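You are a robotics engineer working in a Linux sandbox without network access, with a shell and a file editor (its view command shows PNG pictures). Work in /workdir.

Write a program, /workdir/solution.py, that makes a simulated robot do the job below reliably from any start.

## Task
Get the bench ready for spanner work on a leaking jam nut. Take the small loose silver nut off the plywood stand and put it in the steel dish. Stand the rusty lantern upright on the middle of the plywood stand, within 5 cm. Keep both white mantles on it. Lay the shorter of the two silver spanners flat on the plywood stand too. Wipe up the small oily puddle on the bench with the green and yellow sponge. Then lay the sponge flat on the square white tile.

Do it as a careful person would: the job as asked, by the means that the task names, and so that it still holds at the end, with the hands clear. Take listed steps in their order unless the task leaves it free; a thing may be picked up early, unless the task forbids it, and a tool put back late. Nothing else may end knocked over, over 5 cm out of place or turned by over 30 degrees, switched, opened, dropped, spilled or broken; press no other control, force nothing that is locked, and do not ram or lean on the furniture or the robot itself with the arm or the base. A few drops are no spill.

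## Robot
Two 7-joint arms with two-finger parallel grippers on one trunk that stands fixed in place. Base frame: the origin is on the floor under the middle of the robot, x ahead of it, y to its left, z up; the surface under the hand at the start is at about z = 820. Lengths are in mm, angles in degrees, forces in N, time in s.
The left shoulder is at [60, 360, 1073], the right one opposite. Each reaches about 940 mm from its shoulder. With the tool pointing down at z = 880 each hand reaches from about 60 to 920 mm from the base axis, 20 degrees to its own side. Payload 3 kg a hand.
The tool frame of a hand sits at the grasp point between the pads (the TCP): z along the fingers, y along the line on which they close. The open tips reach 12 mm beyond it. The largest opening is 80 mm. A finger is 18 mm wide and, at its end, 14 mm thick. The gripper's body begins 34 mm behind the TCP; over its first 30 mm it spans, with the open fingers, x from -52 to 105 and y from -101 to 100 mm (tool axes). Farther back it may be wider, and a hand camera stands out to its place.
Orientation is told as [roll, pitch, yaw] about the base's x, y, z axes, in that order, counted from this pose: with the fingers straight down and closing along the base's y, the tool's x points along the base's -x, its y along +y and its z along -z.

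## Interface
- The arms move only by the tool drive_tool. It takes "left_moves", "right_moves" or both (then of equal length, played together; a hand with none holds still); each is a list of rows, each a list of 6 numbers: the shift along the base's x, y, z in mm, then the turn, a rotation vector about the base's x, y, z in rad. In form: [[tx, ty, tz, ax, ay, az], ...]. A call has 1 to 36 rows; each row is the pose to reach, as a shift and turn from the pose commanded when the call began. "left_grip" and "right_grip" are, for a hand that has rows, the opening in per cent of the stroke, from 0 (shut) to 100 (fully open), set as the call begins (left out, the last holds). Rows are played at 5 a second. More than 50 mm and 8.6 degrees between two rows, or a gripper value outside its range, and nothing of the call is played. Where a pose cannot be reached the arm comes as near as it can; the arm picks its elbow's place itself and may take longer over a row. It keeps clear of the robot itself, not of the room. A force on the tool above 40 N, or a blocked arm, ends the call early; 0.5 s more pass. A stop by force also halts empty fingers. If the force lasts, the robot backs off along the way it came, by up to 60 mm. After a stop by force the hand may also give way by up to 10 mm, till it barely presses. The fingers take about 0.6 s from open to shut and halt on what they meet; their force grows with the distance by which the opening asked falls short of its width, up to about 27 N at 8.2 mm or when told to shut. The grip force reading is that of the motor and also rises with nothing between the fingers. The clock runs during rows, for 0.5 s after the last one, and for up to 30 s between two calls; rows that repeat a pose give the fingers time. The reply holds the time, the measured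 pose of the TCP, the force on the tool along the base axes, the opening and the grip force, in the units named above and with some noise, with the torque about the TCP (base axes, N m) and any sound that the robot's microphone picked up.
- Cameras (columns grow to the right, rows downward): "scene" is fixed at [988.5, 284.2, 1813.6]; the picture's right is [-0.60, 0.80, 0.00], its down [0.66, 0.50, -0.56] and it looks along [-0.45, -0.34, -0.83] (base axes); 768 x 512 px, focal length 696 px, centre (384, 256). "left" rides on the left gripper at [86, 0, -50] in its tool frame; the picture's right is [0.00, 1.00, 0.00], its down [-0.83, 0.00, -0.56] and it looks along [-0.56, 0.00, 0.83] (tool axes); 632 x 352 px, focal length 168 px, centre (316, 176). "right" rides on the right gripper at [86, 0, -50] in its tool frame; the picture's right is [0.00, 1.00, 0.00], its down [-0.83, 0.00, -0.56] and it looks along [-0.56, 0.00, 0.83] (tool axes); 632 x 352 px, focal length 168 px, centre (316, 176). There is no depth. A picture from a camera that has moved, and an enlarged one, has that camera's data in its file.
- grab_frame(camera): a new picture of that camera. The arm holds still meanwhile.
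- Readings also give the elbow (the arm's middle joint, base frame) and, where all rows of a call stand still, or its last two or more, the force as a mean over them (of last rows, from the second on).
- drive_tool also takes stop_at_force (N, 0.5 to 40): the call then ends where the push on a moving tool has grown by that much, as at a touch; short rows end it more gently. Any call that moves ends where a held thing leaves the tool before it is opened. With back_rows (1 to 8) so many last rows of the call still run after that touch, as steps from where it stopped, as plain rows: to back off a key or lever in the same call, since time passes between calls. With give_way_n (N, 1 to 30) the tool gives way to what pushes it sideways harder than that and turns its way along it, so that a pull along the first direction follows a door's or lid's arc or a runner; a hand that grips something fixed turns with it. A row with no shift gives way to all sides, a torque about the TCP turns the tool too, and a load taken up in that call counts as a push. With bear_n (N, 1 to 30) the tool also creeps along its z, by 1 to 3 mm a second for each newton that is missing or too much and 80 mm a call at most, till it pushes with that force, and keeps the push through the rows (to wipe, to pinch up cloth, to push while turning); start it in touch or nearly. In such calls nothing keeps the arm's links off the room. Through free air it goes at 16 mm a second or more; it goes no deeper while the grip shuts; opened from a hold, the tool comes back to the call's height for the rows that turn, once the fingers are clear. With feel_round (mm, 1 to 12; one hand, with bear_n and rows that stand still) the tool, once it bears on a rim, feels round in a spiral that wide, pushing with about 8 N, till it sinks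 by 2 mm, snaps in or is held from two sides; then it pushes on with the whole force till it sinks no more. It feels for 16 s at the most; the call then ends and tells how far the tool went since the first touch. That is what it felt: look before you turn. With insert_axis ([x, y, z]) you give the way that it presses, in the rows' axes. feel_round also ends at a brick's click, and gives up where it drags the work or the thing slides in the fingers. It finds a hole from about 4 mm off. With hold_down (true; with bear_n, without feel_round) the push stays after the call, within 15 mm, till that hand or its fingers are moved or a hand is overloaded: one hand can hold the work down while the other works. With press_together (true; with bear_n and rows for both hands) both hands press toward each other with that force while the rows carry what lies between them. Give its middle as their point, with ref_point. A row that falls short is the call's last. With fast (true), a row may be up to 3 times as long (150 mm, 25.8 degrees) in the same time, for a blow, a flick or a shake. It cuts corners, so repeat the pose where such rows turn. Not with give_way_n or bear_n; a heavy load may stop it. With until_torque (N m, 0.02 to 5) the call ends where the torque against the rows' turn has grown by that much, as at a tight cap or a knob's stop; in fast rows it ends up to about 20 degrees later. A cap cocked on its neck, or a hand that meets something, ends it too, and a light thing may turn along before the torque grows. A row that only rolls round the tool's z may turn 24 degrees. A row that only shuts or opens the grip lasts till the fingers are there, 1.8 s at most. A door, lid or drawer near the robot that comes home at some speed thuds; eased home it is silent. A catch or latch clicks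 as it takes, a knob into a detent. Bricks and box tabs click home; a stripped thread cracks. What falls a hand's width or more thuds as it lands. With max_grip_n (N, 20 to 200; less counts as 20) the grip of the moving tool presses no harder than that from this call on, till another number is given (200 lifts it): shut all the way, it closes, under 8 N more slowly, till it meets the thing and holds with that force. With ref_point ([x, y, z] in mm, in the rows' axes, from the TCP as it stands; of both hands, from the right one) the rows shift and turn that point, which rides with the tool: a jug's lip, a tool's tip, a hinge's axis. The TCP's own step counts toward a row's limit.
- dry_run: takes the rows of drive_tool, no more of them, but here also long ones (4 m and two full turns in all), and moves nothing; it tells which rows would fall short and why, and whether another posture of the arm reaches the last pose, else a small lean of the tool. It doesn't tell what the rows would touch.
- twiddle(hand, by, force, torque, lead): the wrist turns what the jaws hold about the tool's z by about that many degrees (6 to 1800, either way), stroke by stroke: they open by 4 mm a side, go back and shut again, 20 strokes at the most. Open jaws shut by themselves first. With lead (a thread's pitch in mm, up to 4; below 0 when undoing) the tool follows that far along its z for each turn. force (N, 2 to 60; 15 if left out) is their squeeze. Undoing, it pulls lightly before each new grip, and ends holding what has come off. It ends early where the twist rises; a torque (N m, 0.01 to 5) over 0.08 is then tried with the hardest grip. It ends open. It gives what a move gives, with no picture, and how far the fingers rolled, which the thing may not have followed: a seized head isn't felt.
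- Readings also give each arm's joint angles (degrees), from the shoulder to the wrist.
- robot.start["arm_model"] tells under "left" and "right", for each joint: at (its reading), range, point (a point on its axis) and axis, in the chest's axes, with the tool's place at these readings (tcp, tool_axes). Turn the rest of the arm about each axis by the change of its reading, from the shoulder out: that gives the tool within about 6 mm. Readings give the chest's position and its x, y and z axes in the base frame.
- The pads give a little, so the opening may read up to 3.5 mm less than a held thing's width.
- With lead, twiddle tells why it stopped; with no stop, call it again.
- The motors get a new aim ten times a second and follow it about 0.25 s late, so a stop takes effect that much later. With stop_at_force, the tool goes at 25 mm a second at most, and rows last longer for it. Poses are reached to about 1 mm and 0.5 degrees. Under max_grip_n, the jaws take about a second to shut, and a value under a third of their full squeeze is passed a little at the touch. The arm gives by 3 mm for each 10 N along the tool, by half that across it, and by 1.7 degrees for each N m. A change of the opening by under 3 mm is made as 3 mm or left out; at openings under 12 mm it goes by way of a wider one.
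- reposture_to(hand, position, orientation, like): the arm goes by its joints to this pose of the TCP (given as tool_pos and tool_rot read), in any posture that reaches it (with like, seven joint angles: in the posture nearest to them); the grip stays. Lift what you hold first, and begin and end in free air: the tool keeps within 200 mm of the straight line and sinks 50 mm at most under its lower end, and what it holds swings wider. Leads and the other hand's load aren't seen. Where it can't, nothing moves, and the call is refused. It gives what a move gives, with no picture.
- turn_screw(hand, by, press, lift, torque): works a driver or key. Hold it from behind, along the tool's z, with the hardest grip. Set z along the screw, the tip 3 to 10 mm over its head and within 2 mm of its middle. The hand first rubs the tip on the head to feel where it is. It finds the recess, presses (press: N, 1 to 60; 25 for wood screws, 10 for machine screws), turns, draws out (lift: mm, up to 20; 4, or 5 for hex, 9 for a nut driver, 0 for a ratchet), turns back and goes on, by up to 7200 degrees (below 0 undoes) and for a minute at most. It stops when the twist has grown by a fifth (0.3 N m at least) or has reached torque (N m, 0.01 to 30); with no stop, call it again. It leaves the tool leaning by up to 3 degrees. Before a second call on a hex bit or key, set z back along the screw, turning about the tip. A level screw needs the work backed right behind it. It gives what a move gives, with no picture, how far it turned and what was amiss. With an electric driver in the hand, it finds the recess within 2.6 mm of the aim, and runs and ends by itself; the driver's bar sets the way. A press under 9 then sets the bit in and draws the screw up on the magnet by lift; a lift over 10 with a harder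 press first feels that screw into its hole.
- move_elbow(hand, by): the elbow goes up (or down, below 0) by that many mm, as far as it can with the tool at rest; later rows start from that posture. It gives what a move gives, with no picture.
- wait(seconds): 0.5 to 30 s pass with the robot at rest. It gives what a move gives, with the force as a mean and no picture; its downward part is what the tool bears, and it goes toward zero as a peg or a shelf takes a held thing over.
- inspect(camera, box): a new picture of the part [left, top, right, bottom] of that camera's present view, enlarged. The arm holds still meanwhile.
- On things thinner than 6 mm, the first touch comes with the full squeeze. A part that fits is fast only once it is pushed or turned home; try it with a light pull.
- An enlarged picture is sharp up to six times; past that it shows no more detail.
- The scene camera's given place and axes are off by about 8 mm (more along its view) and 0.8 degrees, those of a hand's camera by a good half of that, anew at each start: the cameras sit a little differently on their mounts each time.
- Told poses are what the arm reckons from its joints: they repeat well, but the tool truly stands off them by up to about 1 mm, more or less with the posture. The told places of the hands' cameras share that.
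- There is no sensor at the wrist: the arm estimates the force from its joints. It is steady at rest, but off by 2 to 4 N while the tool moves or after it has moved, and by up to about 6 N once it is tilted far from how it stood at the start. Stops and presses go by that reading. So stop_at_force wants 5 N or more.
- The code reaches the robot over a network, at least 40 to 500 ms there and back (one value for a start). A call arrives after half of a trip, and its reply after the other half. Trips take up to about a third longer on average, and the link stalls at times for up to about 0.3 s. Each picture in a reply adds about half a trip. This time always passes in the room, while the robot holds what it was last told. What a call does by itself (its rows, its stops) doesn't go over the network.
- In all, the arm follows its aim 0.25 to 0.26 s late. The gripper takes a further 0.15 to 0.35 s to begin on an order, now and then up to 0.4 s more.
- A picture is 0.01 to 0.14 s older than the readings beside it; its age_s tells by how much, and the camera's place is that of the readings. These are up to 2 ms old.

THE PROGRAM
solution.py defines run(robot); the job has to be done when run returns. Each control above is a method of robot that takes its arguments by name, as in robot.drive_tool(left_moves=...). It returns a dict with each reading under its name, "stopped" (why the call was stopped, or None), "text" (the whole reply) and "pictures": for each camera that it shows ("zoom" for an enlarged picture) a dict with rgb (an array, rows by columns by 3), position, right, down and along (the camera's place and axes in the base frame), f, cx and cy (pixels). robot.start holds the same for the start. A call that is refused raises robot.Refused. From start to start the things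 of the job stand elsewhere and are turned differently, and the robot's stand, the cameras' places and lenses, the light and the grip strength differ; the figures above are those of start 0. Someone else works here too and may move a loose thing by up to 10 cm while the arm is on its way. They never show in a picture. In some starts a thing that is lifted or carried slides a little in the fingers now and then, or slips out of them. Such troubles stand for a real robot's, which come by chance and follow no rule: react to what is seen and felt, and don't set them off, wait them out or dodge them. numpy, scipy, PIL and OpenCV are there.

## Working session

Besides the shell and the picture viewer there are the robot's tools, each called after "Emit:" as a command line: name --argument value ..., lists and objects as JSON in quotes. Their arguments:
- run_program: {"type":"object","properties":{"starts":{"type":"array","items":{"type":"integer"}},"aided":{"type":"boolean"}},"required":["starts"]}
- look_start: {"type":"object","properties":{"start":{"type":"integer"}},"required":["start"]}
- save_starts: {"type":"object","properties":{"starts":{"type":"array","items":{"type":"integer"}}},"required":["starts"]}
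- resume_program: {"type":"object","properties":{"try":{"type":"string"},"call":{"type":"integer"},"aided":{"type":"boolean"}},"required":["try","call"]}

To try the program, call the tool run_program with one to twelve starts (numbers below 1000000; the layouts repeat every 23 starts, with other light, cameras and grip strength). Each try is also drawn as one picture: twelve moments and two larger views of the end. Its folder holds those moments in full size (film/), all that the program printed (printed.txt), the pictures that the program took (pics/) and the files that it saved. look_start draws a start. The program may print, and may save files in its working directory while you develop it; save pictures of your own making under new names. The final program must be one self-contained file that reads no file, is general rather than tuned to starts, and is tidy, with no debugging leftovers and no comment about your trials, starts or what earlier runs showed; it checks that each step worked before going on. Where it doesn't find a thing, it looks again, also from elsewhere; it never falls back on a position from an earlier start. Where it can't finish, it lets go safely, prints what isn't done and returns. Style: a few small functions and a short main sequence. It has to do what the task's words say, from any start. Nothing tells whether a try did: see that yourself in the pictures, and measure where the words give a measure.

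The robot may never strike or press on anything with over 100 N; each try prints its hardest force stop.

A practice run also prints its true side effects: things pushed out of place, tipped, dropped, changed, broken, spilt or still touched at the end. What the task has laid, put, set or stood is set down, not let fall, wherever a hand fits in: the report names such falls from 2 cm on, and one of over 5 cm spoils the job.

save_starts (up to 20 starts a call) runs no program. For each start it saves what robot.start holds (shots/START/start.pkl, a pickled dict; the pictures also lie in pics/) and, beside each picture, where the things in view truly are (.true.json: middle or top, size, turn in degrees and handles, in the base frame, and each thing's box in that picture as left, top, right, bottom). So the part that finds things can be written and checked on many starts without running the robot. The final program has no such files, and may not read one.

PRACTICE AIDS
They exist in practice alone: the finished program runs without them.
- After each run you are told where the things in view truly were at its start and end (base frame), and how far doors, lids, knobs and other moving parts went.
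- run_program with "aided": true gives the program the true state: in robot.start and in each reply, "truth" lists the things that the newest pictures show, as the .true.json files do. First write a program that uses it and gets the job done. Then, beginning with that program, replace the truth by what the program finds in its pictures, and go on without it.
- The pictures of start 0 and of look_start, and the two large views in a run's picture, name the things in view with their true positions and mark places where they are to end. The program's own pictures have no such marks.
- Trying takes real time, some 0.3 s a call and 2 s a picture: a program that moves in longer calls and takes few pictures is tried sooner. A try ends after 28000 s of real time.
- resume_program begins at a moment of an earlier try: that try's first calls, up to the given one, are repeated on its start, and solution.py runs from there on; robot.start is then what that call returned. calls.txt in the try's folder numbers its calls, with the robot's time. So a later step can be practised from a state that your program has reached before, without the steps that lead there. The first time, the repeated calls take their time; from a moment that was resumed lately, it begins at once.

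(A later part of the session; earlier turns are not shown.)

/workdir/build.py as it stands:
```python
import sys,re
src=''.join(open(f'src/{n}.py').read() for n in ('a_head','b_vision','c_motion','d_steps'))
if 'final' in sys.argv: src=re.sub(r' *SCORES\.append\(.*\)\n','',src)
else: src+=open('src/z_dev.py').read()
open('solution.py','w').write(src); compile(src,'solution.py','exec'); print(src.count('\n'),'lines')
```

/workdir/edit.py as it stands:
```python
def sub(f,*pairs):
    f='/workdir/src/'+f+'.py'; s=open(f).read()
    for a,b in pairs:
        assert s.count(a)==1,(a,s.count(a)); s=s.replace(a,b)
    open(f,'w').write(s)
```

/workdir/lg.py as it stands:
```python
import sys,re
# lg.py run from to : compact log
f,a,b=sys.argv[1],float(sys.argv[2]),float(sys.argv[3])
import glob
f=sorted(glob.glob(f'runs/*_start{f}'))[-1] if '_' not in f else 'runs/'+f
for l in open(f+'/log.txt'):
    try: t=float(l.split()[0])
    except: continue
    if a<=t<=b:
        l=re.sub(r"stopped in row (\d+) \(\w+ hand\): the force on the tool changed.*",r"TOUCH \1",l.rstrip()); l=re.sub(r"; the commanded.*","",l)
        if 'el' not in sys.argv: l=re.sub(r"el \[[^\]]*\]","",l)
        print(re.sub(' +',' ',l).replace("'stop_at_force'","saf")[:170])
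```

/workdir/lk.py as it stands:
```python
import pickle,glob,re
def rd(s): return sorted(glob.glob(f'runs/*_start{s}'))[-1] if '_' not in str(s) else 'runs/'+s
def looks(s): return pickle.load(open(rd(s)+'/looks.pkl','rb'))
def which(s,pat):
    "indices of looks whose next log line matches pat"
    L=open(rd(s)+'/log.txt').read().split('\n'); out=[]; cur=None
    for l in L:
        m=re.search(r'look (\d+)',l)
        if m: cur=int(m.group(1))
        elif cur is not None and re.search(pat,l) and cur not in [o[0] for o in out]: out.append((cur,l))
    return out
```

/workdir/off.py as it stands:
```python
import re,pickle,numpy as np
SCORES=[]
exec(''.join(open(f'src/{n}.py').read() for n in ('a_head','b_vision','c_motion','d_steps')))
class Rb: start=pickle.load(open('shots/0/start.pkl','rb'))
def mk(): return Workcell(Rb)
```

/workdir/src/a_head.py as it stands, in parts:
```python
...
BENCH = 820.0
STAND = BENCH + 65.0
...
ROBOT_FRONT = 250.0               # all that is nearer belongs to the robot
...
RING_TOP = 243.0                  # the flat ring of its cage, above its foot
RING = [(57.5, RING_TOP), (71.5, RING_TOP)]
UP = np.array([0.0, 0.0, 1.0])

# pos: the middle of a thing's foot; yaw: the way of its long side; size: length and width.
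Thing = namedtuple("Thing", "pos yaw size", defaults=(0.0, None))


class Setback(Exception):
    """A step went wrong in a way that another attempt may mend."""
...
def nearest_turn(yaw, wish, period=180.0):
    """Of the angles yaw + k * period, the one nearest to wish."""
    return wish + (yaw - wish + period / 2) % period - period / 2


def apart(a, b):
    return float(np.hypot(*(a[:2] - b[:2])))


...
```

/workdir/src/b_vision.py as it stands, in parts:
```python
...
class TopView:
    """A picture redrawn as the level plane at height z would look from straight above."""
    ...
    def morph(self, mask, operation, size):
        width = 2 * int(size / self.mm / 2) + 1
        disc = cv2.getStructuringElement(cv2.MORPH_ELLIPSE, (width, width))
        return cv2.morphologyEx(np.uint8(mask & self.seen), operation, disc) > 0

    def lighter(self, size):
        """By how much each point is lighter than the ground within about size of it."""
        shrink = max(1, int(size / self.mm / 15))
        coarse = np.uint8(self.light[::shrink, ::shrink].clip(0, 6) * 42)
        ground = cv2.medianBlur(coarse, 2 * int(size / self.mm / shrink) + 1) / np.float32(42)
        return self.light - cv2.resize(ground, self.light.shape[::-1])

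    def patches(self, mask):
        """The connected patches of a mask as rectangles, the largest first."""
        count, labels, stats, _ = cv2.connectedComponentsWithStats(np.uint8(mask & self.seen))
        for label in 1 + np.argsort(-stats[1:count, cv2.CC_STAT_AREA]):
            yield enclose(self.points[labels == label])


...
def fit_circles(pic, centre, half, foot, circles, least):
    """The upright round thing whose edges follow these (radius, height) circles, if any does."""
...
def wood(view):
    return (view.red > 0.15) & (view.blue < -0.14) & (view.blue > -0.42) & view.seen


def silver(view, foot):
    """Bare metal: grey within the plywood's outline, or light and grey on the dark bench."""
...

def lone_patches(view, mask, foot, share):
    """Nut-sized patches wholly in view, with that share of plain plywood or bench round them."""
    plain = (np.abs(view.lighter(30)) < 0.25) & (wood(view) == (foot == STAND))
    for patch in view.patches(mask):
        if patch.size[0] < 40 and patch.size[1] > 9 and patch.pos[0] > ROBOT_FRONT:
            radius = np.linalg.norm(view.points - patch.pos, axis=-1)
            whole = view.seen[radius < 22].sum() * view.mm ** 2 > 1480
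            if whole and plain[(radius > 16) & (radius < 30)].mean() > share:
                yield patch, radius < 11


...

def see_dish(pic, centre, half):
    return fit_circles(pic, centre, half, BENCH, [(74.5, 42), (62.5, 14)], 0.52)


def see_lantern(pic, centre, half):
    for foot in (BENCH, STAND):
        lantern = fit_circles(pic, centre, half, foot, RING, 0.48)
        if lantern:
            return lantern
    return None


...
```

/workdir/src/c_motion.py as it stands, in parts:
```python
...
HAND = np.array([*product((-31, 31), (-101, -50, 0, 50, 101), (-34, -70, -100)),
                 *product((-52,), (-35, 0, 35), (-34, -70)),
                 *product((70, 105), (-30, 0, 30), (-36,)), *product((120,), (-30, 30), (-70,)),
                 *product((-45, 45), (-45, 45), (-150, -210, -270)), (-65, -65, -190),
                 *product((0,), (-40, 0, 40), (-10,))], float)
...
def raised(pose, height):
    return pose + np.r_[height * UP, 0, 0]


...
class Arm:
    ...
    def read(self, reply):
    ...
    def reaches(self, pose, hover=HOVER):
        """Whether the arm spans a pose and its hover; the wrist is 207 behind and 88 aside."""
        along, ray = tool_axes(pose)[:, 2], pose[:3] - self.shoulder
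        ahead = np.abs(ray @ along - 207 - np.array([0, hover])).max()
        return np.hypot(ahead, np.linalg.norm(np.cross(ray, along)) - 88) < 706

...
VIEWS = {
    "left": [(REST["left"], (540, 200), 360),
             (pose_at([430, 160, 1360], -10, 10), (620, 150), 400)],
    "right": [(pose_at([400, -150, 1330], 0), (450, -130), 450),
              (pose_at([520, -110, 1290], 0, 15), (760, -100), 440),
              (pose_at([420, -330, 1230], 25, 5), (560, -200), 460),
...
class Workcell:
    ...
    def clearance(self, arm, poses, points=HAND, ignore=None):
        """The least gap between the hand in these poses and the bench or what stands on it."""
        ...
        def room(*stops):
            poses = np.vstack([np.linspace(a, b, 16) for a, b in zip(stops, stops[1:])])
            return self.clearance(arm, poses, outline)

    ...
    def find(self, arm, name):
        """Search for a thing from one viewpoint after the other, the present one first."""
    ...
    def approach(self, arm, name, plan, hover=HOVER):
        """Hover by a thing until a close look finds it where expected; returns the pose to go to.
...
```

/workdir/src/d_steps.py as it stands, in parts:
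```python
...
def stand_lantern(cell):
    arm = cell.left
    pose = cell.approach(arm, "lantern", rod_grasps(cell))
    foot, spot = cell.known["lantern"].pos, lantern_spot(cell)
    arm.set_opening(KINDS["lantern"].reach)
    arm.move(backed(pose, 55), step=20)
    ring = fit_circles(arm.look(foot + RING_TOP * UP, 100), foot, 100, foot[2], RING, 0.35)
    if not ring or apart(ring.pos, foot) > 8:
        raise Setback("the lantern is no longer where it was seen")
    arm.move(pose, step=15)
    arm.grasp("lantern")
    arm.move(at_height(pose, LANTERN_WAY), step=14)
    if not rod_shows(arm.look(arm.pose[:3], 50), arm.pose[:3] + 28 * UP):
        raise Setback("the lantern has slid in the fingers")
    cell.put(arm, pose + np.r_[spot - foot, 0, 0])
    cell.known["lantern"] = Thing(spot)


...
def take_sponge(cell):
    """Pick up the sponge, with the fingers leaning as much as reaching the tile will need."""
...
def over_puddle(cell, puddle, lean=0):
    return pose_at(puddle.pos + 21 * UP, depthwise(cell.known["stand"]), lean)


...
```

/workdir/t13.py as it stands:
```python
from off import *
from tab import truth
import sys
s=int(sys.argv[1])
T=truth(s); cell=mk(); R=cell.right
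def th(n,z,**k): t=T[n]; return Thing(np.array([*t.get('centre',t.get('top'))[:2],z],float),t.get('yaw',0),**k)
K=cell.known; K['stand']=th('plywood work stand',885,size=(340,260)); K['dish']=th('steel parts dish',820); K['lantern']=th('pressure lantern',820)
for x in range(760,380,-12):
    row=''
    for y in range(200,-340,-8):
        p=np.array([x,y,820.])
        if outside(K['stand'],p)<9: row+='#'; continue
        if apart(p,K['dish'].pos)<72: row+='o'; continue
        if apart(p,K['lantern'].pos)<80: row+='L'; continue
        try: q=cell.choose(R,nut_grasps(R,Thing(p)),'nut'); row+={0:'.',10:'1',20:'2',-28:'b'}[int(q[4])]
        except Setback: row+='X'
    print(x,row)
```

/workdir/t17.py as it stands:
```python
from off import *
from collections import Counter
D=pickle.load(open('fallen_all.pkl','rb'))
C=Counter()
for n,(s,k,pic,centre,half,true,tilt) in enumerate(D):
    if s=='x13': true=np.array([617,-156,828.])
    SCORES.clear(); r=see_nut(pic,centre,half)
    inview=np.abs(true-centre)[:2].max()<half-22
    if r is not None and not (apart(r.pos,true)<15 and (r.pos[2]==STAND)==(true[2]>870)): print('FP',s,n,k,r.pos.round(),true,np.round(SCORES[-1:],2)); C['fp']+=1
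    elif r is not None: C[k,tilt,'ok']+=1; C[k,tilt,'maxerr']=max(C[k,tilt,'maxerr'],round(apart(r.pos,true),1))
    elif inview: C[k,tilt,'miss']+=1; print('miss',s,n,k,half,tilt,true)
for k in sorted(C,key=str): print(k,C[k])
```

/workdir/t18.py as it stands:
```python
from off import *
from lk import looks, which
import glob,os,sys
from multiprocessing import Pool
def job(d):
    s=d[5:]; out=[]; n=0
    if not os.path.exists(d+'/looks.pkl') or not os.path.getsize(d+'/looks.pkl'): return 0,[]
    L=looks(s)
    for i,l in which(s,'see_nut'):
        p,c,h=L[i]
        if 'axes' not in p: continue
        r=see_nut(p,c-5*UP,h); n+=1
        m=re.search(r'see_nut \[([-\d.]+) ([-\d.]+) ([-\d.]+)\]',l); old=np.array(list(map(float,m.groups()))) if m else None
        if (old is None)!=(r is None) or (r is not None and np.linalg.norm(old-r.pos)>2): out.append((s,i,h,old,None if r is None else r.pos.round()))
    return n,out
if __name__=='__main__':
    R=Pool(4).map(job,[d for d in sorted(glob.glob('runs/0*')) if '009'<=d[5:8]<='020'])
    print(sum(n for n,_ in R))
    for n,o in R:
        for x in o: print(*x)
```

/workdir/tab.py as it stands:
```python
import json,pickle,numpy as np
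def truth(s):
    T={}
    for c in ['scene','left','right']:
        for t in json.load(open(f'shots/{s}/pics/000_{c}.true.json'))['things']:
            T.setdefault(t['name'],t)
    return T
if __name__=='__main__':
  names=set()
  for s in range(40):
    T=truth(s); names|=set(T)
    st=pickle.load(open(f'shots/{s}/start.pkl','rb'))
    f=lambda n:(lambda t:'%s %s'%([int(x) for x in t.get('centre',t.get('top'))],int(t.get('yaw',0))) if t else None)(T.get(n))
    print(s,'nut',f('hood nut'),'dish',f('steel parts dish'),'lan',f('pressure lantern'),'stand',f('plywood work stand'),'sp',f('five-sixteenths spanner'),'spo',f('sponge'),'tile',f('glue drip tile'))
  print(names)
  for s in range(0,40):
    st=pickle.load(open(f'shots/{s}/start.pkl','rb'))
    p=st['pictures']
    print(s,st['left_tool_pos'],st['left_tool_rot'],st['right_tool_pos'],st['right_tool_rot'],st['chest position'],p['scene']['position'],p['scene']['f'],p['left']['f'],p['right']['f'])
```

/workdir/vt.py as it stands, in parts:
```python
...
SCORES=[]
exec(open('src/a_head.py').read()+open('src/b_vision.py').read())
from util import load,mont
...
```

```bash
cd /workdir && python - <<'E'
from edit import sub
s=open('src/b_vision.py').read()
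old=s[s.index('def lone_patches('):s.index('def see_dish(')]
sub('b_vision',(old,'''def small_patches(view, mask, foot):
    """Nut-sized patches wholly in view, each with the share of plain ground round it."""
    plain = (np.abs(view.lighter(30)) < 0.25) & (wood(view) == (foot == STAND))
    for patch in view.patches(mask):
        if patch.size[0] < 40 and patch.size[1] > 9 and patch.pos[0] > ROBOT_FRONT:
            radius = np.linalg.norm(view.points - patch.pos, axis=-1)
            if view.seen[radius < 22].sum() * view.mm ** 2 > 3.05 * 22 ** 2:
                yield patch, plain[(radius > 16) & (radius < 30)].mean()


def see_nut(pic, centre, half):
    views = {foot: TopView(pic, centre, half, foot + 5) for foot in (STAND, BENCH)}
    for foot, view in views.items():
        metal = view.morph(silver(view, foot), cv2.MORPH_CLOSE, 8)
        for patch, plain in small_patches(view, metal, foot):
            least = 0.33 if foot == STAND or plain > 0.7 else 0.43
            nut = plain > 0.3 and fit_circles(pic, patch.pos, 25, foot, NUT_EDGES, least)
            if nut:
                return nut
    for foot, view in views.items():
        # On its side it shows no circles, only light and dark grey facets.
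        shade = view.lighter(30)
        facets = view.morph(np.abs(shade) > 0.25, cv2.MORPH_CLOSE, 4)
        for patch, plain in small_patches(view, facets, foot):
            core = np.linalg.norm(view.points - patch.pos, axis=-1) < 11
            if (plain > 0.7 and 16 < patch.size[0] < 28
                    and np.ptp(np.percentile(shade[core], (8, 92))) > 0.65
                    and np.median((view.red - view.blue)[core]) < 0.25):
                return Thing(np.array([*patch.pos[:2], foot]))
    return None


'''),('[(74.5, 42), (62.5, 14)]','DISH_EDGES'),('foot, RING, 0.48','foot, RING_EDGES, 0.48'))
sub('d_steps',('foot[2], RING, 0.35','foot[2], RING_EDGES, 0.35'))
sub('a_head',('''RING = [(57.5, RING_TOP), (71.5, RING_TOP)]
UP = np.array([0.0, 0.0, 1.0])
''','''UP = np.array([0.0, 0.0, 1.0])

# The circles by which round things are known: radius, and height above the foot.
NUT_EDGES = [(9.2, 1), (7.9, 10)]
DISH_EDGES = [(74.5, 42), (62.5, 14)]
RING_EDGES = [(57.5, RING_TOP), (71.5, RING_TOP)]
'''))
E
python t18.py | grep -v "020_start13.*None \[ 61"; python t17.py | grep "FP\|^("
```

```text
359
018_start210 10 180.0 [ 221.1 -168.9  820. ] None
018_start210 14 176.0 [ 496.3 -194.2  820. ] None
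019_start2 9 180.0 [ 220.3 -160.1  820. ] None
019_start3 14 180.0 [ 225.8 -163.6  820. ] None
019_start4 13 180.0 [ 228.6 -164.5  820. ] None
019_start5 8 210 [572.  -67.9 820. ] None
019_start5 14 180.0 [ 230.1 -161.6  820. ] None
019_start8 10 180.0 [ 224.1 -168.9  820. ] None
020_start12 14 180.0 [ 227.2 -167.   820. ] None
020_start13 15 180.0 [ 231.3 -161.2  820. ] None
020_start13 35 184.0 [555.8 310.1 820. ] None
020_start13 55 184.0 [556.  310.4 820. ] None
020_start13 75 184.0 [556.5 310.2 820. ] None
020_start13 95 184.0 [439.2 282.7 820. ] None
020_start13 115 184.0 [556.5 310.8 820. ] None
020_start13 135 184.0 [555.3 309.7 820. ] None
020_start15 8 210 None [ 613. -157.  820.]
020_start15 10 180.0 [ 228.7 -165.2  820. ] None
020_start17 13 180.0 [ 224.4 -160.6  820. ] None
FP 0 25 far [ 580. -180.  820.] [ 602. -174.  825.] [0.34]
FP 14 100 far [508. 281. 820.] [557. -57. 825.] [0.43]
FP 5 232 far [505. 285. 820.] [ 477. -194.  828.] [0.54]
FP 9 364 far [503. 280. 820.] [ 553. -136.  825.] [0.44]
('close', 0, 'maxerr') 3.6
('close', 0, 'ok') 22
('close', 180, 'maxerr') 5.4
('close', 180, 'ok') 28
('close', 99, 'maxerr') 2.2
('close', 99, 'miss') 6
('close', 99, 'ok') 6
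('far', 0, 'maxerr') 10.2
('far', 0, 'miss') 3
('far', 0, 'ok') 14
('far', 180, 'maxerr') 10.1
('far', 180, 'ok') 39
('far', 99, 'maxerr') 4.3
('far', 99, 'miss') 12
('far', 99, 'ok') 19
```

```bash
cd /workdir && python - <<'E'
from edit import sub
sub('b_vision',('''            least = 0.33 if foot == STAND or plain > 0.7 else 0.43
            nut = plain > 0.3 and fit_circles(pic, patch.pos, 25, foot, NUT_EDGES, least)
            if nut:
''','''            least = 0.33 if foot == STAND or plain > 0.7 else 0.43
            nut = fit_circles(pic, patch.pos, 25, foot, NUT_EDGES, least)
            if nut and (foot == STAND or plain > 0.5):
'''))
sub('d_steps',('range(-120, 190, 15)','(-90, -105, -120, 135, 150, 165, 180)'))
E
python t18.py | grep -v "020_start13.*None \[ 61" | grep -v "\[ 2[23]"; python t17.py | grep "FP\|^("; python t13.py 2 | cut -c1-80
```

```text
359
018_start210 14 176.0 [ 496.3 -194.2  820. ] None
019_start5 8 210 [572.  -67.9 820. ] None
020_start13 35 184.0 [555.8 310.1 820. ] None
020_start13 55 184.0 [556.  310.4 820. ] None
020_start13 75 184.0 [556.5 310.2 820. ] None
020_start13 95 184.0 [439.2 282.7 820. ] None
020_start13 115 184.0 [556.5 310.8 820. ] None
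020_start13 135 184.0 [555.3 309.7 820. ] None
020_start15 8 210 None [ 613. -157.  820.]
FP 0 25 far [ 580. -180.  820.] [ 602. -174.  825.] [0.34]
FP 9 364 far [546. 192. 885.] [ 553. -136.  825.] [0.41]
('close', 0, 'maxerr') 3.6
('close', 0, 'ok') 22
('close', 180, 'maxerr') 5.4
('close', 180, 'ok') 28
('close', 99, 'maxerr') 2.2
('close', 99, 'miss') 6
('close', 99, 'ok') 6
('far', 0, 'maxerr') 10.2
('far', 0, 'miss') 3
('far', 0, 'ok') 14
('far', 180, 'maxerr') 10.1
('far', 180, 'ok') 39
('far', 99, 'maxerr') 4.3
('far', 99, 'miss') 12
('far', 99, 'ok') 19
760 #####################################bbbbbbb1.......................
748 #####################################bbbbbbb1.......................
736 #####################################Xbbbbbb1.......................
724 ######################################bbbbbb1.......................
712 ######################################bbbbbbb1......................
700 ######################################bbbbbbb1......................
688 ######################################bbbbbbb1......................
676 ######################################Xbbbbbb1......................
664 ######################################Xbbbbbb1......................
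652 #######################################bbbbbb1......................
640 #######################################bbbbbb1......................
628 #######################################bbbbbbbb.....................
616 #######################################bbbbbbbb1....bbbbbb..........
604 #######################################bbbbbbbb..bbbbbbbbbbb.bbb....
592 #######################################bbbbbbbbbbbbbbbbbbbbbbbbbbbb.
580 #######################################bbbbbbbbb......bbbbbbbbbbbbbb
568 #########################XXXXXXXXbbbbbbbbbbbb..........bbbbbbbbbbbbb
556 ##########XXXXXXXXXbbbbbbbbbbbbbbbbbbbbbbb..............bbbbbbbbbbbb
544 XXXXXXXXXXXbbbbbbbbbbbbbbbbbbbbbbbbbbbbb...................bbbbbbbbb
532 XXXXXXXXXXbbbbbbbbbbbbbbbbbbbbbbbbbbbb......................bbbbbbbb
520 XXXXXXXXXXbbbbbbbbbbbbbbbbbbbbbb1bbbbb.......................bbbbbbb
508 XXXXXXXXXXbb1111111111111111.....bbbb............XXoooooooXX..bbbbbb
496 XXXXXXXXXXbbb....................bb22222.......XooooooooooooX..bbbbb
484 XXXXXXXXbbbbb.....................1111122.....Xooooooooooooooobbbbbb
472 XXXXXXXbbbbbb.....................1111112....Xooooooooooooooooobbbbb
460 XXXXXX222b11.....................b1111112....Xooooooooooooooooobbbbb
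448 XXXX221111......................bbb111112....oooooooooooooooooobbbbb
436 XXXX221.........................bbbbb11112...oooooooooooooooooobbbbb
424 XXX2221.........................1bbbbbbb112..Xooooooooooooooooobbbbb
412 XXX2211.........................11bbbbbbb112..oooooooooooooooobbbbbb
400 XXX2211...........................11bbbbbb11122ooooooooooooooobbbbbb
388 XX22211.............................11bbbbbb11122ooooooooooo22bbbbbb
```

```bash
cd /workdir && python - <<'E'
from edit import sub
sub('b_vision',('if nut and (foot == STAND or plain > 0.5):','if nut and plain > (0.3 if foot == STAND else 0.5):'))
sub('c_motion',('''        self.views = list(VIEWS[side])
''','''        self.views, self.blocked = list(VIEWS[side]), []
'''),('''            raise Setback("something is in the way under the hand")
''','''            self.blocked.append(pose)
            raise Setback("something is in the way under the hand")

    def was_blocked(self, pose):
        return any(apart(pose, other) < 15 and abs(nearest_turn(pose[3] - other[3], 0)) < 30
                   for other in self.blocked)
'''),('''        room = [min(ample, self.clearance(arm, np.linspace(pose, raised(pose, 60), 3), HAND, ignore))
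                if arm.reaches(pose, hover) else -np.inf for pose in poses]
        if max(room, default=0) < 2:
            raise Setback("no pose in reach leaves the hand room")
        return poses[int(np.argmax(np.round(room)))]
''','''        def room(pose):
            gap = self.clearance(arm, np.linspace(pose, raised(pose, 60), 3), HAND, ignore)
            return round(min(gap, 2 if arm.was_blocked(pose) else ample))

        best = max((pose for pose in poses if arm.reaches(pose, hover)), key=room, default=None)
        if best is None or room(best) < 2:
            raise Setback("no pose in reach leaves the hand room")
        return best
'''))
E
python t17.py | grep "FP"; python t6.py | head -30; python lg.py 020_start17 86 100 el | cut -c1-200
```

```text
FP 0 25 far [ 580. -180.  820.] [ 602. -174.  825.] [0.34]
0 sp#0 y-86 l0 r23 | spo#0 y-61 l0 r32 | tile#0 y-0 l0 r38
1 sp#0 y-36 l0 r23 | spo#0 y+22 l8 r32 | tile#0 y-8 l8 r38
2 sp#3 y+49 l0 r11 | spo#0 y-54 l0 r32 | tile#0 y-25 l0 r38
3 sp#0 y-87 l0 r23 | spo#0 y+38 l0 r32 | tile#0 y-10 l0 r38
4 sp#0 y+61 l0 r23 | spo#0 y-43 l0 r32 | tile#0 y-32 l0 r38
5 sp#0 y-82 l0 r23 | spo#0 y-29 l0 r32 | tile#0 y-33 l0 r38
6 sp#0 y-18 l0 r23 | spo#0 y-68 l8 r32 | tile#0 y+7 l8 r35
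7 sp#1 y-96 l0 r23 | spo#0 y+48 l0 r32 | tile#2 y+90 l0 r38
8 sp#5 y+50 l0 r16 | spo#0 y-0 l0 r32 | tile#0 y+42 l0 r38
9 sp#0 y+18 l0 r23 | spo#0 y-84 l8 r32 | tile#0 y+28 l8 r38
10 sp#0 y+57 l0 r23 | spo#0 y-42 l8 r32 | tile#0 y+2 l8 r38
11 sp#0 y-30 l0 r23 | spo#0 y-41 l8 r32 | tile#0 y-41 l8 r38
12 sp#0 y-47 l0 r23 | spo#0 y-60 l8 r32 | tile#0 y+14 l8 r38
13 sp#1 y-119 l0 r23 | spo#0 y+57 l8 r25 | tile#0 y+1 l8 r19
14 sp#0 y+70 l0 r23 | spo#0 y+10 l8 r32 | tile#0 y-7 l8 r36
15 sp#0 y+2 l0 r23 | spo#0 y+84 l0 r32 | tile#0 y-14 l0 r15
16 sp#0 y+25 l0 r23 | spo#0 y+55 l16 r28 | tile#0 y-26 l16 r34
17 sp#0 y-31 l0 r23 | spo#0 y-7 l0 r32 | tile#0 y+11 l0 r38
18 sp#1 y-112 l0 r16 | spo#0 y-80 l0 r32 | tile#0 y-42 l0 r38
19 sp#0 y-58 l0 r23 | spo#0 y-48 l8 r32 | tile#0 y+34 l8 r31
20 sp#0 y-27 l0 r5 | spo#0 y+27 l8 r32 | tile#16 y+50 l8 r26
21 sp#1 y-122 l0 r23 | spo#0 y+49 l0 r32 | tile#0 y+45 l0 r18
22 sp#0 y-35 l0 r23 | spo#0 y+76 l0 r32 | tile#0 y-13 l0 r16
 86.3 r n9 [420.3 -329.5 1230.0 24.8 5.2] op 40.1 gf 0.0 F [-0.4 1.2 -0.2] el [-68.0 -282.1 1362.8]
 86.3 look 23 right [699.0 -20.0 890.0] 210
 86.3 see_nut None [] 0.1s
 86.3 look 24 right [445.0 -476.0 825.0] 184.0
 86.3 see_nut None [0.14] 0.1s
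 86.3 look 25 right [445.0 -200.0 825.0] 184.0
 86.3 see_nut None [] 0.1s
 86.3 look 26 right [445.0 76.0 825.0] 184.0
 86.3 see_nut None [0.18] 0.1s
 86.3 look 27 right [675.0 -476.0 825.0] 184.0
 86.3 see_nut None [0.23 0.23 0.22 0.22] 0.2s
 86.3 look 28 right [675.0 -200.0 825.0] 184.0
 86.3 see_nut [624.2 -215.0 820.0] yaw 0.0 [] [0.23 0.21 0.55] 0.2s
 86.3 choose 42 [623.4 -218.2 832.2 -105.6 -28.0] room 8
 95.4 r n31 [606.0 -281.7 955.8 -105.7 -28.1] op 40.1 gf 0.0 F [1.1 2.8 0.5] el [184.0 -389.0 1374.1]
 95.4 look 29 right [624.2 -215.0 825.0] 60
 95.4 see_nut [624.2 -214.4 820.0] yaw 0.0 [] [0.73] 0.1s
 95.4 choose 42 [623.4 -217.6 832.2 -105.5 -28.0] room 8
 97.8 r n7 [624.1 -220.5 874.7 -105.3 -28.3] op 40.1 gf 0.1 F [-1.9 -7.1 8.5] el [255.9 -404.9 1330.0]
 99.0 r n22 {saf: 6} [623.2 -217.8 870.2 -105.4 -28.2] op 39.9 gf 0.0 F [0.1 0.6 -3.2] el [257.8 -405.0 1328.9] TOUCH 3
```

```bash
cd /workdir && python build.py; cat src/z_drop.py >> solution.py; cat >> solution.py <<'E'
DROPS={"nut":1,"spanner":1,"sponge":1}; DROP_AT=(0.3,0.97)
E
```

```text
974 lines
```

Emit:
run_program --starts '[0,13,6,10,19,21]' --aided true

```text
start 0: the program ran to its end; ended at 317 s after 150 calls; force stops 0; side effects: none; picture: runs/022_start0/film.png
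truly, at the start (base frame, mm): hood nut middle [811.0, 37.0, 890.0], turned 96.0 degrees; steel parts dish middle [389.0, -226.0, 841.0], turned -173.0 degrees; pressure lantern middle [440.0, 300.0, 987.0], turned -90.0 degrees; plywood work stand top [700.0, 81.0, 885.0], turned -84.0 degrees; five-sixteenths spanner middle [359.0, -45.0, 822.0], turned -36.0 degrees; sponge middle [303.0, 89.0, 836.0]; glue drip tile middle [761.0, -286.0, 823.0], turned -174.0 degrees; right mantle holder middle [451.0, 279.0, 1047.0], turned to 0.0 degrees (shut 0.0, open 8.0); left mantle holder middle [451.0, 322.0, 1047.0], turned to 0.0 degrees (shut 0.0, open 8.0); lantern mantle middle [451.0, 281.0, 1023.0], turned -90.0 degrees; lantern mantle middle [451.0, 324.0, 1024.0], turned -90.0 degrees; looped generator tube middle [430.0, 296.0, 1004.0], turned -90.0 degrees; lantern bail middle [470.0, 258.0, 938.0], turned to -0.0 degrees (shut 0.0, open 160.0); fuel valve wheel middle [454.0, 224.0, 924.0], turned to 0.0 degrees (shut 0.0, open 180.0); long gas lighter middle [636.0, -333.0, 829.0], turned -90.0 degrees; lighter trigger middle [624.0, -309.0, 829.0], slid to -0.0 (shut 0.0, open 9.0)
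truly, at the end (base frame, mm): hood nut middle [390.0, -226.0, 839.0], turned 72.0 degrees; steel parts dish middle [389.0, -226.0, 841.0], turned -173.0 degrees; pressure lantern middle [696.0, 100.0, 1052.0], turned -90.0 degrees; plywood work stand top [700.0, 81.0, 885.0], turned -84.0 degrees; five-sixteenths spanner middle [659.0, -39.0, 887.0], turned 36.0 degrees; sponge middle [761.0, -286.0, 842.0]; glue drip tile middle [761.0, -286.0, 823.0], turned -173.0 degrees
truly, parts that move: right mantle holder turns from 0 (shut) to 8 (open) degrees: 0 at the start, 0 to 0 on the way, 0 at the end; left mantle holder turns from 0 (shut) to 8 (open) degrees: 0 at the start, 0 to 0 on the way, 0 at the end; lantern bail turns from 0 (shut) to 160 (open) degrees: -0 at the start, -0 to -0 on the way, -0 at the end; fuel valve wheel turns from 0 (shut) to 180 (open) degrees: 0 at the start, 0 to 0 on the way, 0 at the end; lighter trigger slides from 0 (shut) to 9 (open) mm: -0 at the start, -0 to -0 on the way, -0 at the end; cable tie tail turns from 0 (shut) to -80 (open) degrees: -0 at the start, -0 to -0 on the way, -0 at the end; stove case handle turns from 0 (shut) to 90 (open) degrees: -0 at the start, -0 to -0 on the way, -0 at the end; glue gun trigger turns from 0 (shut) to 16 (open) degrees: -0 at the start, -0 to -0 on the way, -0 at the end
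Setback: dropped on purpose
Setback: dropped on purpose
Setback: stopped in row 11 (right hand): the held thing left the tool; the commanded pose is now the measured one
Setback: dropped on purpose
The job is done.

start 13: the program ran to its end; ended at 376 s after 158 calls; force stops 0; side effects: none; picture: runs/022_start13/film.png
truly, at the start (base frame, mm): hood nut middle [799.0, 141.0, 890.0], turned 172.0 degrees; steel parts dish middle [501.0, -278.0, 841.0], turned 131.0 degrees; pressure lantern middle [490.0, 250.0, 987.0], turned -90.0 degrees; plywood work stand top [750.0, 31.0, 885.0], turned -84.0 degrees; five-sixteenths spanner middle [351.0, -171.0, 822.0], turned 98.0 degrees; sponge middle [463.0, -71.0, 836.0]; glue drip tile middle [822.0, -254.0, 823.0], turned 99.0 degrees; right mantle holder middle [501.0, 229.0, 1047.0], turned to 0.0 degrees (shut 0.0, open 8.0); left mantle holder middle [501.0, 272.0, 1047.0], turned to 0.0 degrees (shut 0.0, open 8.0); lantern mantle middle [501.0, 231.0, 1023.0], turned -90.0 degrees; looped generator tube middle [480.0, 246.0, 1004.0], turned -90.0 degrees; lantern mantle middle [501.0, 274.0, 1024.0], turned -90.0 degrees; lantern bail middle [520.0, 208.0, 938.0], turned to -0.0 degrees (shut 0.0, open 160.0); fuel valve wheel middle [504.0, 174.0, 924.0], turned to 0.0 degrees (shut 0.0, open 180.0); filler cap middle [413.0, 247.0, 903.0], turned -90.0 degrees; brass hand pump middle [630.0, -280.0, 830.0], turned 90.0 degrees
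truly, at the end (base frame, mm): hood nut middle [502.0, -278.0, 839.0], turned 122.0 degrees; steel parts dish middle [501.0, -278.0, 841.0], turned 131.0 degrees; pressure lantern middle [752.0, 54.0, 1052.0], turned -90.0 degrees; plywood work stand top [750.0, 31.0, 885.0], turned -84.0 degrees; five-sixteenths spanner middle [708.0, -90.0, 887.0], turned -144.0 degrees; sponge middle [824.0, -253.0, 842.0]; glue drip tile middle [822.0, -254.0, 823.0], turned 99.0 degrees
truly, parts that move: right mantle holder turns from 0 (shut) to 8 (open) degrees: 0 at the start, 0 to 0 on the way, 0 at the end; left mantle holder turns from 0 (shut) to 8 (open) degrees: 0 at the start, 0 to 0 on the way, 0 at the end; lantern bail turns from 0 (shut) to 160 (open) degrees: -0 at the start, -0 to -0 on the way, -0 at the end; fuel valve wheel turns from 0 (shut) to 180 (open) degrees: 0 at the start, 0 to 0 on the way, 0 at the end; generator jam nut turns from 0 (shut) to 1440 (open) degrees: 0 at the start, 0 to 0 on the way, 0 at the end; cable tie tail turns from 0 (shut) to -80 (open) degrees: -0 at the start, -0 to -0 on the way, -0 at the end; glue gun trigger turns from 0 (shut) to 16 (open) degrees: -0 at the start, -0 to -0 on the way, -0 at the end; stove case handle turns from 0 (shut) to 90 (open) degrees: -0 at the start, -0 to -0 on the way, -0 at the end
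Setback: dropped on purpose
Setback: dropped on purpose
Setback: row 4 steps farther than a row can; nothing moved
The job is done.

start 6: the program ran to its end; ended at 303 s after 146 calls; force stops 0; side effects: none; picture: runs/022_start6/film.png
truly, at the start (base frame, mm): hood nut middle [817.0, 13.0, 890.0], turned 12.0 degrees; steel parts dish middle [458.0, -303.0, 841.0], turned 39.0 degrees; pressure lantern middle [490.0, 250.0, 987.0], turned -90.0 degrees; plywood work stand top [750.0, 31.0, 885.0], turned -84.0 degrees; five-sixteenths spanner middle [394.0, -112.0, 822.0], turned -160.0 degrees; sponge middle [369.0, 14.0, 836.0]; glue drip tile middle [831.0, -271.0, 823.0], turned -76.0 degrees; lantern mantle middle [501.0, 231.0, 1023.0], turned -90.0 degrees; lantern mantle middle [501.0, 274.0, 1024.0], turned -90.0 degrees; lantern bail middle [520.0, 208.0, 938.0], turned to -0.0 degrees (shut 0.0, open 160.0); fuel valve wheel middle [504.0, 174.0, 924.0], turned to 0.0 degrees (shut 0.0, open 180.0); stove knob middle [850.0, 229.0, 878.0], turned -69.0 degrees; hard foam pad middle [780.0, 272.0, 840.0], turned -90.0 degrees; cable tie tail middle [945.0, 65.0, 989.0], turned to -0.0 degrees (shut 0.0, open -80.0); plywood work stand middle [750.0, 31.0, 852.0], turned -84.0 degrees; pump plunger middle [630.0, -350.0, 830.0], slid to 0.0 (shut 0.0, open 90.0)
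truly, at the end (base frame, mm): hood nut middle [459.0, -302.0, 839.0], turned -3.0 degrees; steel parts dish middle [458.0, -303.0, 841.0], turned 39.0 degrees; pressure lantern middle [753.0, 57.0, 1052.0], turned -89.0 degrees; plywood work stand top [750.0, 31.0, 885.0], turned -84.0 degrees; five-sixteenths spanner middle [712.0, -82.0, 887.0], turned -144.0 degrees; sponge middle [831.0, -268.0, 842.0]; glue drip tile middle [831.0, -271.0, 823.0], turned -76.0 degrees
truly, parts that move: lantern bail turns from 0 (shut) to 160 (open) degrees: -0 at the start, -0 to -0 on the way, -0 at the end; fuel valve wheel turns from 0 (shut) to 180 (open) degrees: 0 at the start, 0 to 0 on the way, 0 at the end; cable tie tail turns from 0 (shut) to -80 (open) degrees: -0 at the start, -0 to -0 on the way, -0 at the end; pump plunger slides from 0 (shut) to 90 (open) mm: 0 at the start, 0 to 0 on the way, 0 at the end; right mantle holder turns from 0 (shut) to 8 (open) degrees: 0 at the start, 0 to 0 on the way, 0 at the end; generator jam nut turns from 0 (shut) to 1440 (open) degrees: 0 at the start, 0 to 0 on the way, 0 at the end; glue gun trigger turns from 0 (shut) to 16 (open) degrees: -0 at the start, -0 to -0 on the way, -0 at the end; stove case handle turns from 0 (shut) to 90 (open) degrees: -0 at the start, -0 to -0 on the way, -0 at the end
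Setback: dropped on purpose
Setback: dropped on purpose
Setback: dropped on purpose
The job is done.

start 10: the program ran to its end; ended at 330 s after 187 calls; force stops 0; side effects: sponge was dropped, not set down; sponge was laid on the spill, not wiped over it; picture: runs/022_start10/film.png
truly, at the start (base frame, mm): hood nut middle [758.0, 140.0, 890.0], turned 83.0 degrees; steel parts dish middle [412.0, -335.0, 841.0], turned 151.0 degrees; pressure lantern middle [440.0, 300.0, 987.0], turned -90.0 degrees; plywood work stand top [700.0, 81.0, 885.0], turned -84.0 degrees; five-sixteenths spanner middle [306.0, -67.0, 822.0], turned 103.0 degrees; sponge middle [344.0, 70.0, 836.0]; glue drip tile middle [815.0, -236.0, 823.0], turned -169.0 degrees; left mantle holder middle [451.0, 322.0, 1047.0], turned to 0.0 degrees (shut 0.0, open 8.0); lantern mantle middle [451.0, 324.0, 1024.0], turned -90.0 degrees; lantern mantle middle [451.0, 281.0, 1023.0], turned -90.0 degrees; looped generator tube middle [430.0, 296.0, 1004.0], turned -90.0 degrees; lantern bail middle [470.0, 258.0, 938.0], turned to -0.0 degrees (shut 0.0, open 160.0); fuel valve wheel middle [454.0, 224.0, 924.0], turned to 0.0 degrees (shut 0.0, open 180.0); filler cap middle [363.0, 297.0, 903.0], turned -90.0 degrees; hard foam pad middle [730.0, 322.0, 840.0], turned -90.0 degrees; stove knob middle [800.0, 279.0, 878.0], turned -69.0 degrees
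truly, at the end (base frame, mm): hood nut middle [412.0, -336.0, 839.0], turned 54.0 degrees; steel parts dish middle [412.0, -335.0, 841.0], turned 151.0 degrees; pressure lantern middle [697.0, 97.0, 1052.0], turned -89.0 degrees; plywood work stand top [700.0, 81.0, 885.0], turned -84.0 degrees; five-sixteenths spanner middle [657.0, -44.0, 887.0], turned -144.0 degrees; sponge middle [455.0, 123.0, 836.0]; glue drip tile middle [815.0, -236.0, 823.0], turned -169.0 degrees
truly, parts that move: left mantle holder turns from 0 (shut) to 8 (open) degrees: 0 at the start, 0 to 0 on the way, 0 at the end; lantern bail turns from 0 (shut) to 160 (open) degrees: -0 at the start, -0 to -0 on the way, -0 at the end; fuel valve wheel turns from 0 (shut) to 180 (open) degrees: 0 at the start, 0 to 0 on the way, 0 at the end; pump plunger slides from 0 (shut) to 90 (open) mm: 0 at the start, 0 to 0 on the way, 0 at the end; right mantle holder turns from 0 (shut) to 8 (open) degrees: 0 at the start, 0 to 0 on the way, 0 at the end; cable tie tail turns from 0 (shut) to -80 (open) degrees: -0 at the start, -0 to -0 on the way, -0 at the end; glue gun trigger turns from 0 (shut) to 16 (open) degrees: -0 at the start, -0 to -0 on the way, -0 at the end; stove case handle turns from 0 (shut) to 90 (open) degrees: -0 at the start, -0 to -0 on the way, -0 at the end
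Setback: dropped on purpose
Setback: the fingers missed the spanner
Setback: dropped on purpose
Setback: dropped on purpose
Setback: the puddle is nowhere to be seen
Setback: no pose in reach leaves the hand room
Setback: the puddle is nowhere to be seen
Setback: the puddle is nowhere to be seen
Setback: the puddle is nowhere to be seen
Setback: the puddle is nowhere to be seen
Setback: the puddle is nowhere to be seen
Not done: wipe up the puddle; lay the sponge on the tile

start 19: the program ran to its end; ended at 381 s after 164 calls; force stops 0; side effects: none; picture: runs/022_start19/film.png
truly, at the start (base frame, mm): hood nut middle [770.0, 218.0, 890.0], turned -90.0 degrees; steel parts dish middle [401.0, -295.0, 841.0], turned -74.0 degrees; pressure lantern middle [490.0, 300.0, 987.0], turned -90.0 degrees; plywood work stand top [750.0, 81.0, 885.0], turned -84.0 degrees; five-sixteenths spanner middle [379.0, -40.0, 822.0], turned -10.0 degrees; sponge middle [535.0, -6.0, 836.0]; glue drip tile middle [818.0, -209.0, 823.0], turned 45.0 degrees; lantern mantle middle [501.0, 281.0, 1023.0], turned -90.0 degrees; lantern mantle middle [501.0, 324.0, 1024.0], turned -90.0 degrees; looped generator tube middle [480.0, 296.0, 1004.0], turned -90.0 degrees; lantern bail middle [520.0, 258.0, 938.0], turned to -0.0 degrees (shut 0.0, open 160.0); fuel valve wheel middle [504.0, 224.0, 924.0], turned to 0.0 degrees (shut 0.0, open 180.0); filler cap middle [413.0, 297.0, 903.0], turned -90.0 degrees; brass hand pump middle [630.0, -230.0, 830.0], turned 90.0 degrees; pump plunger middle [630.0, -300.0, 830.0], slid to 0.0 (shut 0.0, open 90.0); lighter trigger middle [674.0, -309.0, 829.0], slid to -0.0 (shut 0.0, open 9.0)
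truly, at the end (base frame, mm): hood nut middle [401.0, -296.0, 839.0], turned -119.0 degrees; steel parts dish middle [401.0, -295.0, 841.0], turned -74.0 degrees; pressure lantern middle [745.0, 101.0, 1052.0], turned -90.0 degrees; plywood work stand top [750.0, 81.0, 885.0], turned -84.0 degrees; five-sixteenths spanner middle [709.0, -40.0, 887.0], turned 36.0 degrees; sponge middle [819.0, -209.0, 842.0]; glue drip tile middle [818.0, -209.0, 823.0], turned 45.0 degrees
truly, parts that move: lantern bail turns from 0 (shut) to 160 (open) degrees: -0 at the start, -0 to -0 on the way, -0 at the end; fuel valve wheel turns from 0 (shut) to 180 (open) degrees: 0 at the start, 0 to 0 on the way, 0 at the end; pump plunger slides from 0 (shut) to 90 (open) mm: 0 at the start, 0 to 0 on the way, 0 at the end; lighter trigger slides from 0 (shut) to 9 (open) mm: -0 at the start, -0 to -0 on the way, -0 at the end; right mantle holder turns from 0 (shut) to 8 (open) degrees: 0 at the start, 0 to 0 on the way, 0 at the end; generator jam nut turns from 0 (shut) to 1440 (open) degrees: 0 at the start, 0 to 0 on the way, 0 at the end; cable tie tail turns from 0 (shut) to -80 (open) degrees: -0 at the start, -0 to -0 on the way, -0 at the end; glue gun trigger turns from 0 (shut) to 16 (open) degrees: -0 at the start, -0 to -0 on the way, -0 at the end
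Setback: dropped on purpose
Setback: dropped on purpose
Setback: dropped on purpose
The job is done.

start 21: the program ran to its end; ended at 313 s after 139 calls; force stops 0; side effects: none; picture: runs/022_start21/film.png
truly, at the start (base frame, mm): hood nut middle [712.0, 110.0, 890.0], turned -111.0 degrees; steel parts dish middle [373.0, -398.0, 841.0], turned 103.0 degrees; pressure lantern middle [440.0, 250.0, 987.0], turned -90.0 degrees; plywood work stand top [700.0, 31.0, 885.0], turned -84.0 degrees; five-sixteenths spanner middle [301.0, -206.0, 822.0], turned -85.0 degrees; sponge middle [384.0, -86.0, 836.0]; glue drip tile middle [762.0, -243.0, 823.0], turned 144.0 degrees; right mantle holder middle [451.0, 229.0, 1047.0], turned to 0.0 degrees (shut 0.0, open 8.0); left mantle holder middle [451.0, 272.0, 1047.0], turned to 0.0 degrees (shut 0.0, open 8.0); lantern mantle middle [451.0, 231.0, 1023.0], turned -90.0 degrees; lantern mantle middle [451.0, 274.0, 1024.0], turned -90.0 degrees; looped generator tube middle [430.0, 246.0, 1004.0], turned -90.0 degrees; lantern bail middle [470.0, 208.0, 938.0], turned to -0.0 degrees (shut 0.0, open 160.0); fuel valve wheel middle [454.0, 174.0, 924.0], turned to 0.0 degrees (shut 0.0, open 180.0); filler cap middle [363.0, 247.0, 903.0], turned -90.0 degrees; hard foam pad middle [730.0, 272.0, 840.0], turned -90.0 degrees
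truly, at the end (base frame, mm): hood nut middle [374.0, -400.0, 839.0], turned -139.0 degrees; steel parts dish middle [373.0, -398.0, 841.0], turned 103.0 degrees; pressure lantern middle [700.0, 48.0, 1052.0], turned -90.0 degrees; plywood work stand top [700.0, 31.0, 885.0], turned -84.0 degrees; five-sixteenths spanner middle [652.0, -101.0, 887.0], turned 37.0 degrees; sponge middle [759.0, -251.0, 842.0]; glue drip tile middle [762.0, -243.0, 823.0], turned 144.0 degrees
truly, parts that move: right mantle holder turns from 0 (shut) to 8 (open) degrees: 0 at the start, 0 to 0 on the way, 0 at the end; left mantle holder turns from 0 (shut) to 8 (open) degrees: 0 at the start, 0 to 0 on the way, 0 at the end; lantern bail turns from 0 (shut) to 160 (open) degrees: -0 at the start, -0 to -0 on the way, -0 at the end; fuel valve wheel turns from 0 (shut) to 180 (open) degrees: 0 at the start, 0 to 0 on the way, 0 at the end; pump plunger slides from 0 (shut) to 90 (open) mm: 0 at the start, 0 to 0 on the way, 0 at the end; glue gun trigger turns from 0 (shut) to 16 (open) degrees: -0 at the start, -0 to -0 on the way, -0 at the end; lighter trigger slides from 0 (shut) to 9 (open) mm: -0 at the start, -0 to -0 on the way, -0 at the end; generator jam nut turns from 0 (shut) to 1440 (open) degrees: 0 at the start, 0 to 0 on the way, 0 at the end
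Setback: dropped on purpose
Setback: dropped on purpose
Setback: row 5 steps farther than a row can; nothing moved
The job is done.
```

```bash
cd /workdir && python - <<'E'
from edit import sub
sub('d_steps',('''        cell.find(arm, "puddle")
    take_sponge(cell)
    if not cell.spill:
        cell.approach(arm, "puddle", lambda arm, puddle: [over_puddle(cell, puddle)], 230)
        cell.spill = cell.known["puddle"]
''','''        cell.find(arm, "puddle")
        cell.approach(arm, "puddle", lambda arm, puddle: [over_puddle(cell, puddle)], 230)
        cell.spill = cell.known["puddle"]
    take_sponge(cell)
'''))
E
python build.py; cp -r src src_022
```

```text
973 lines
```

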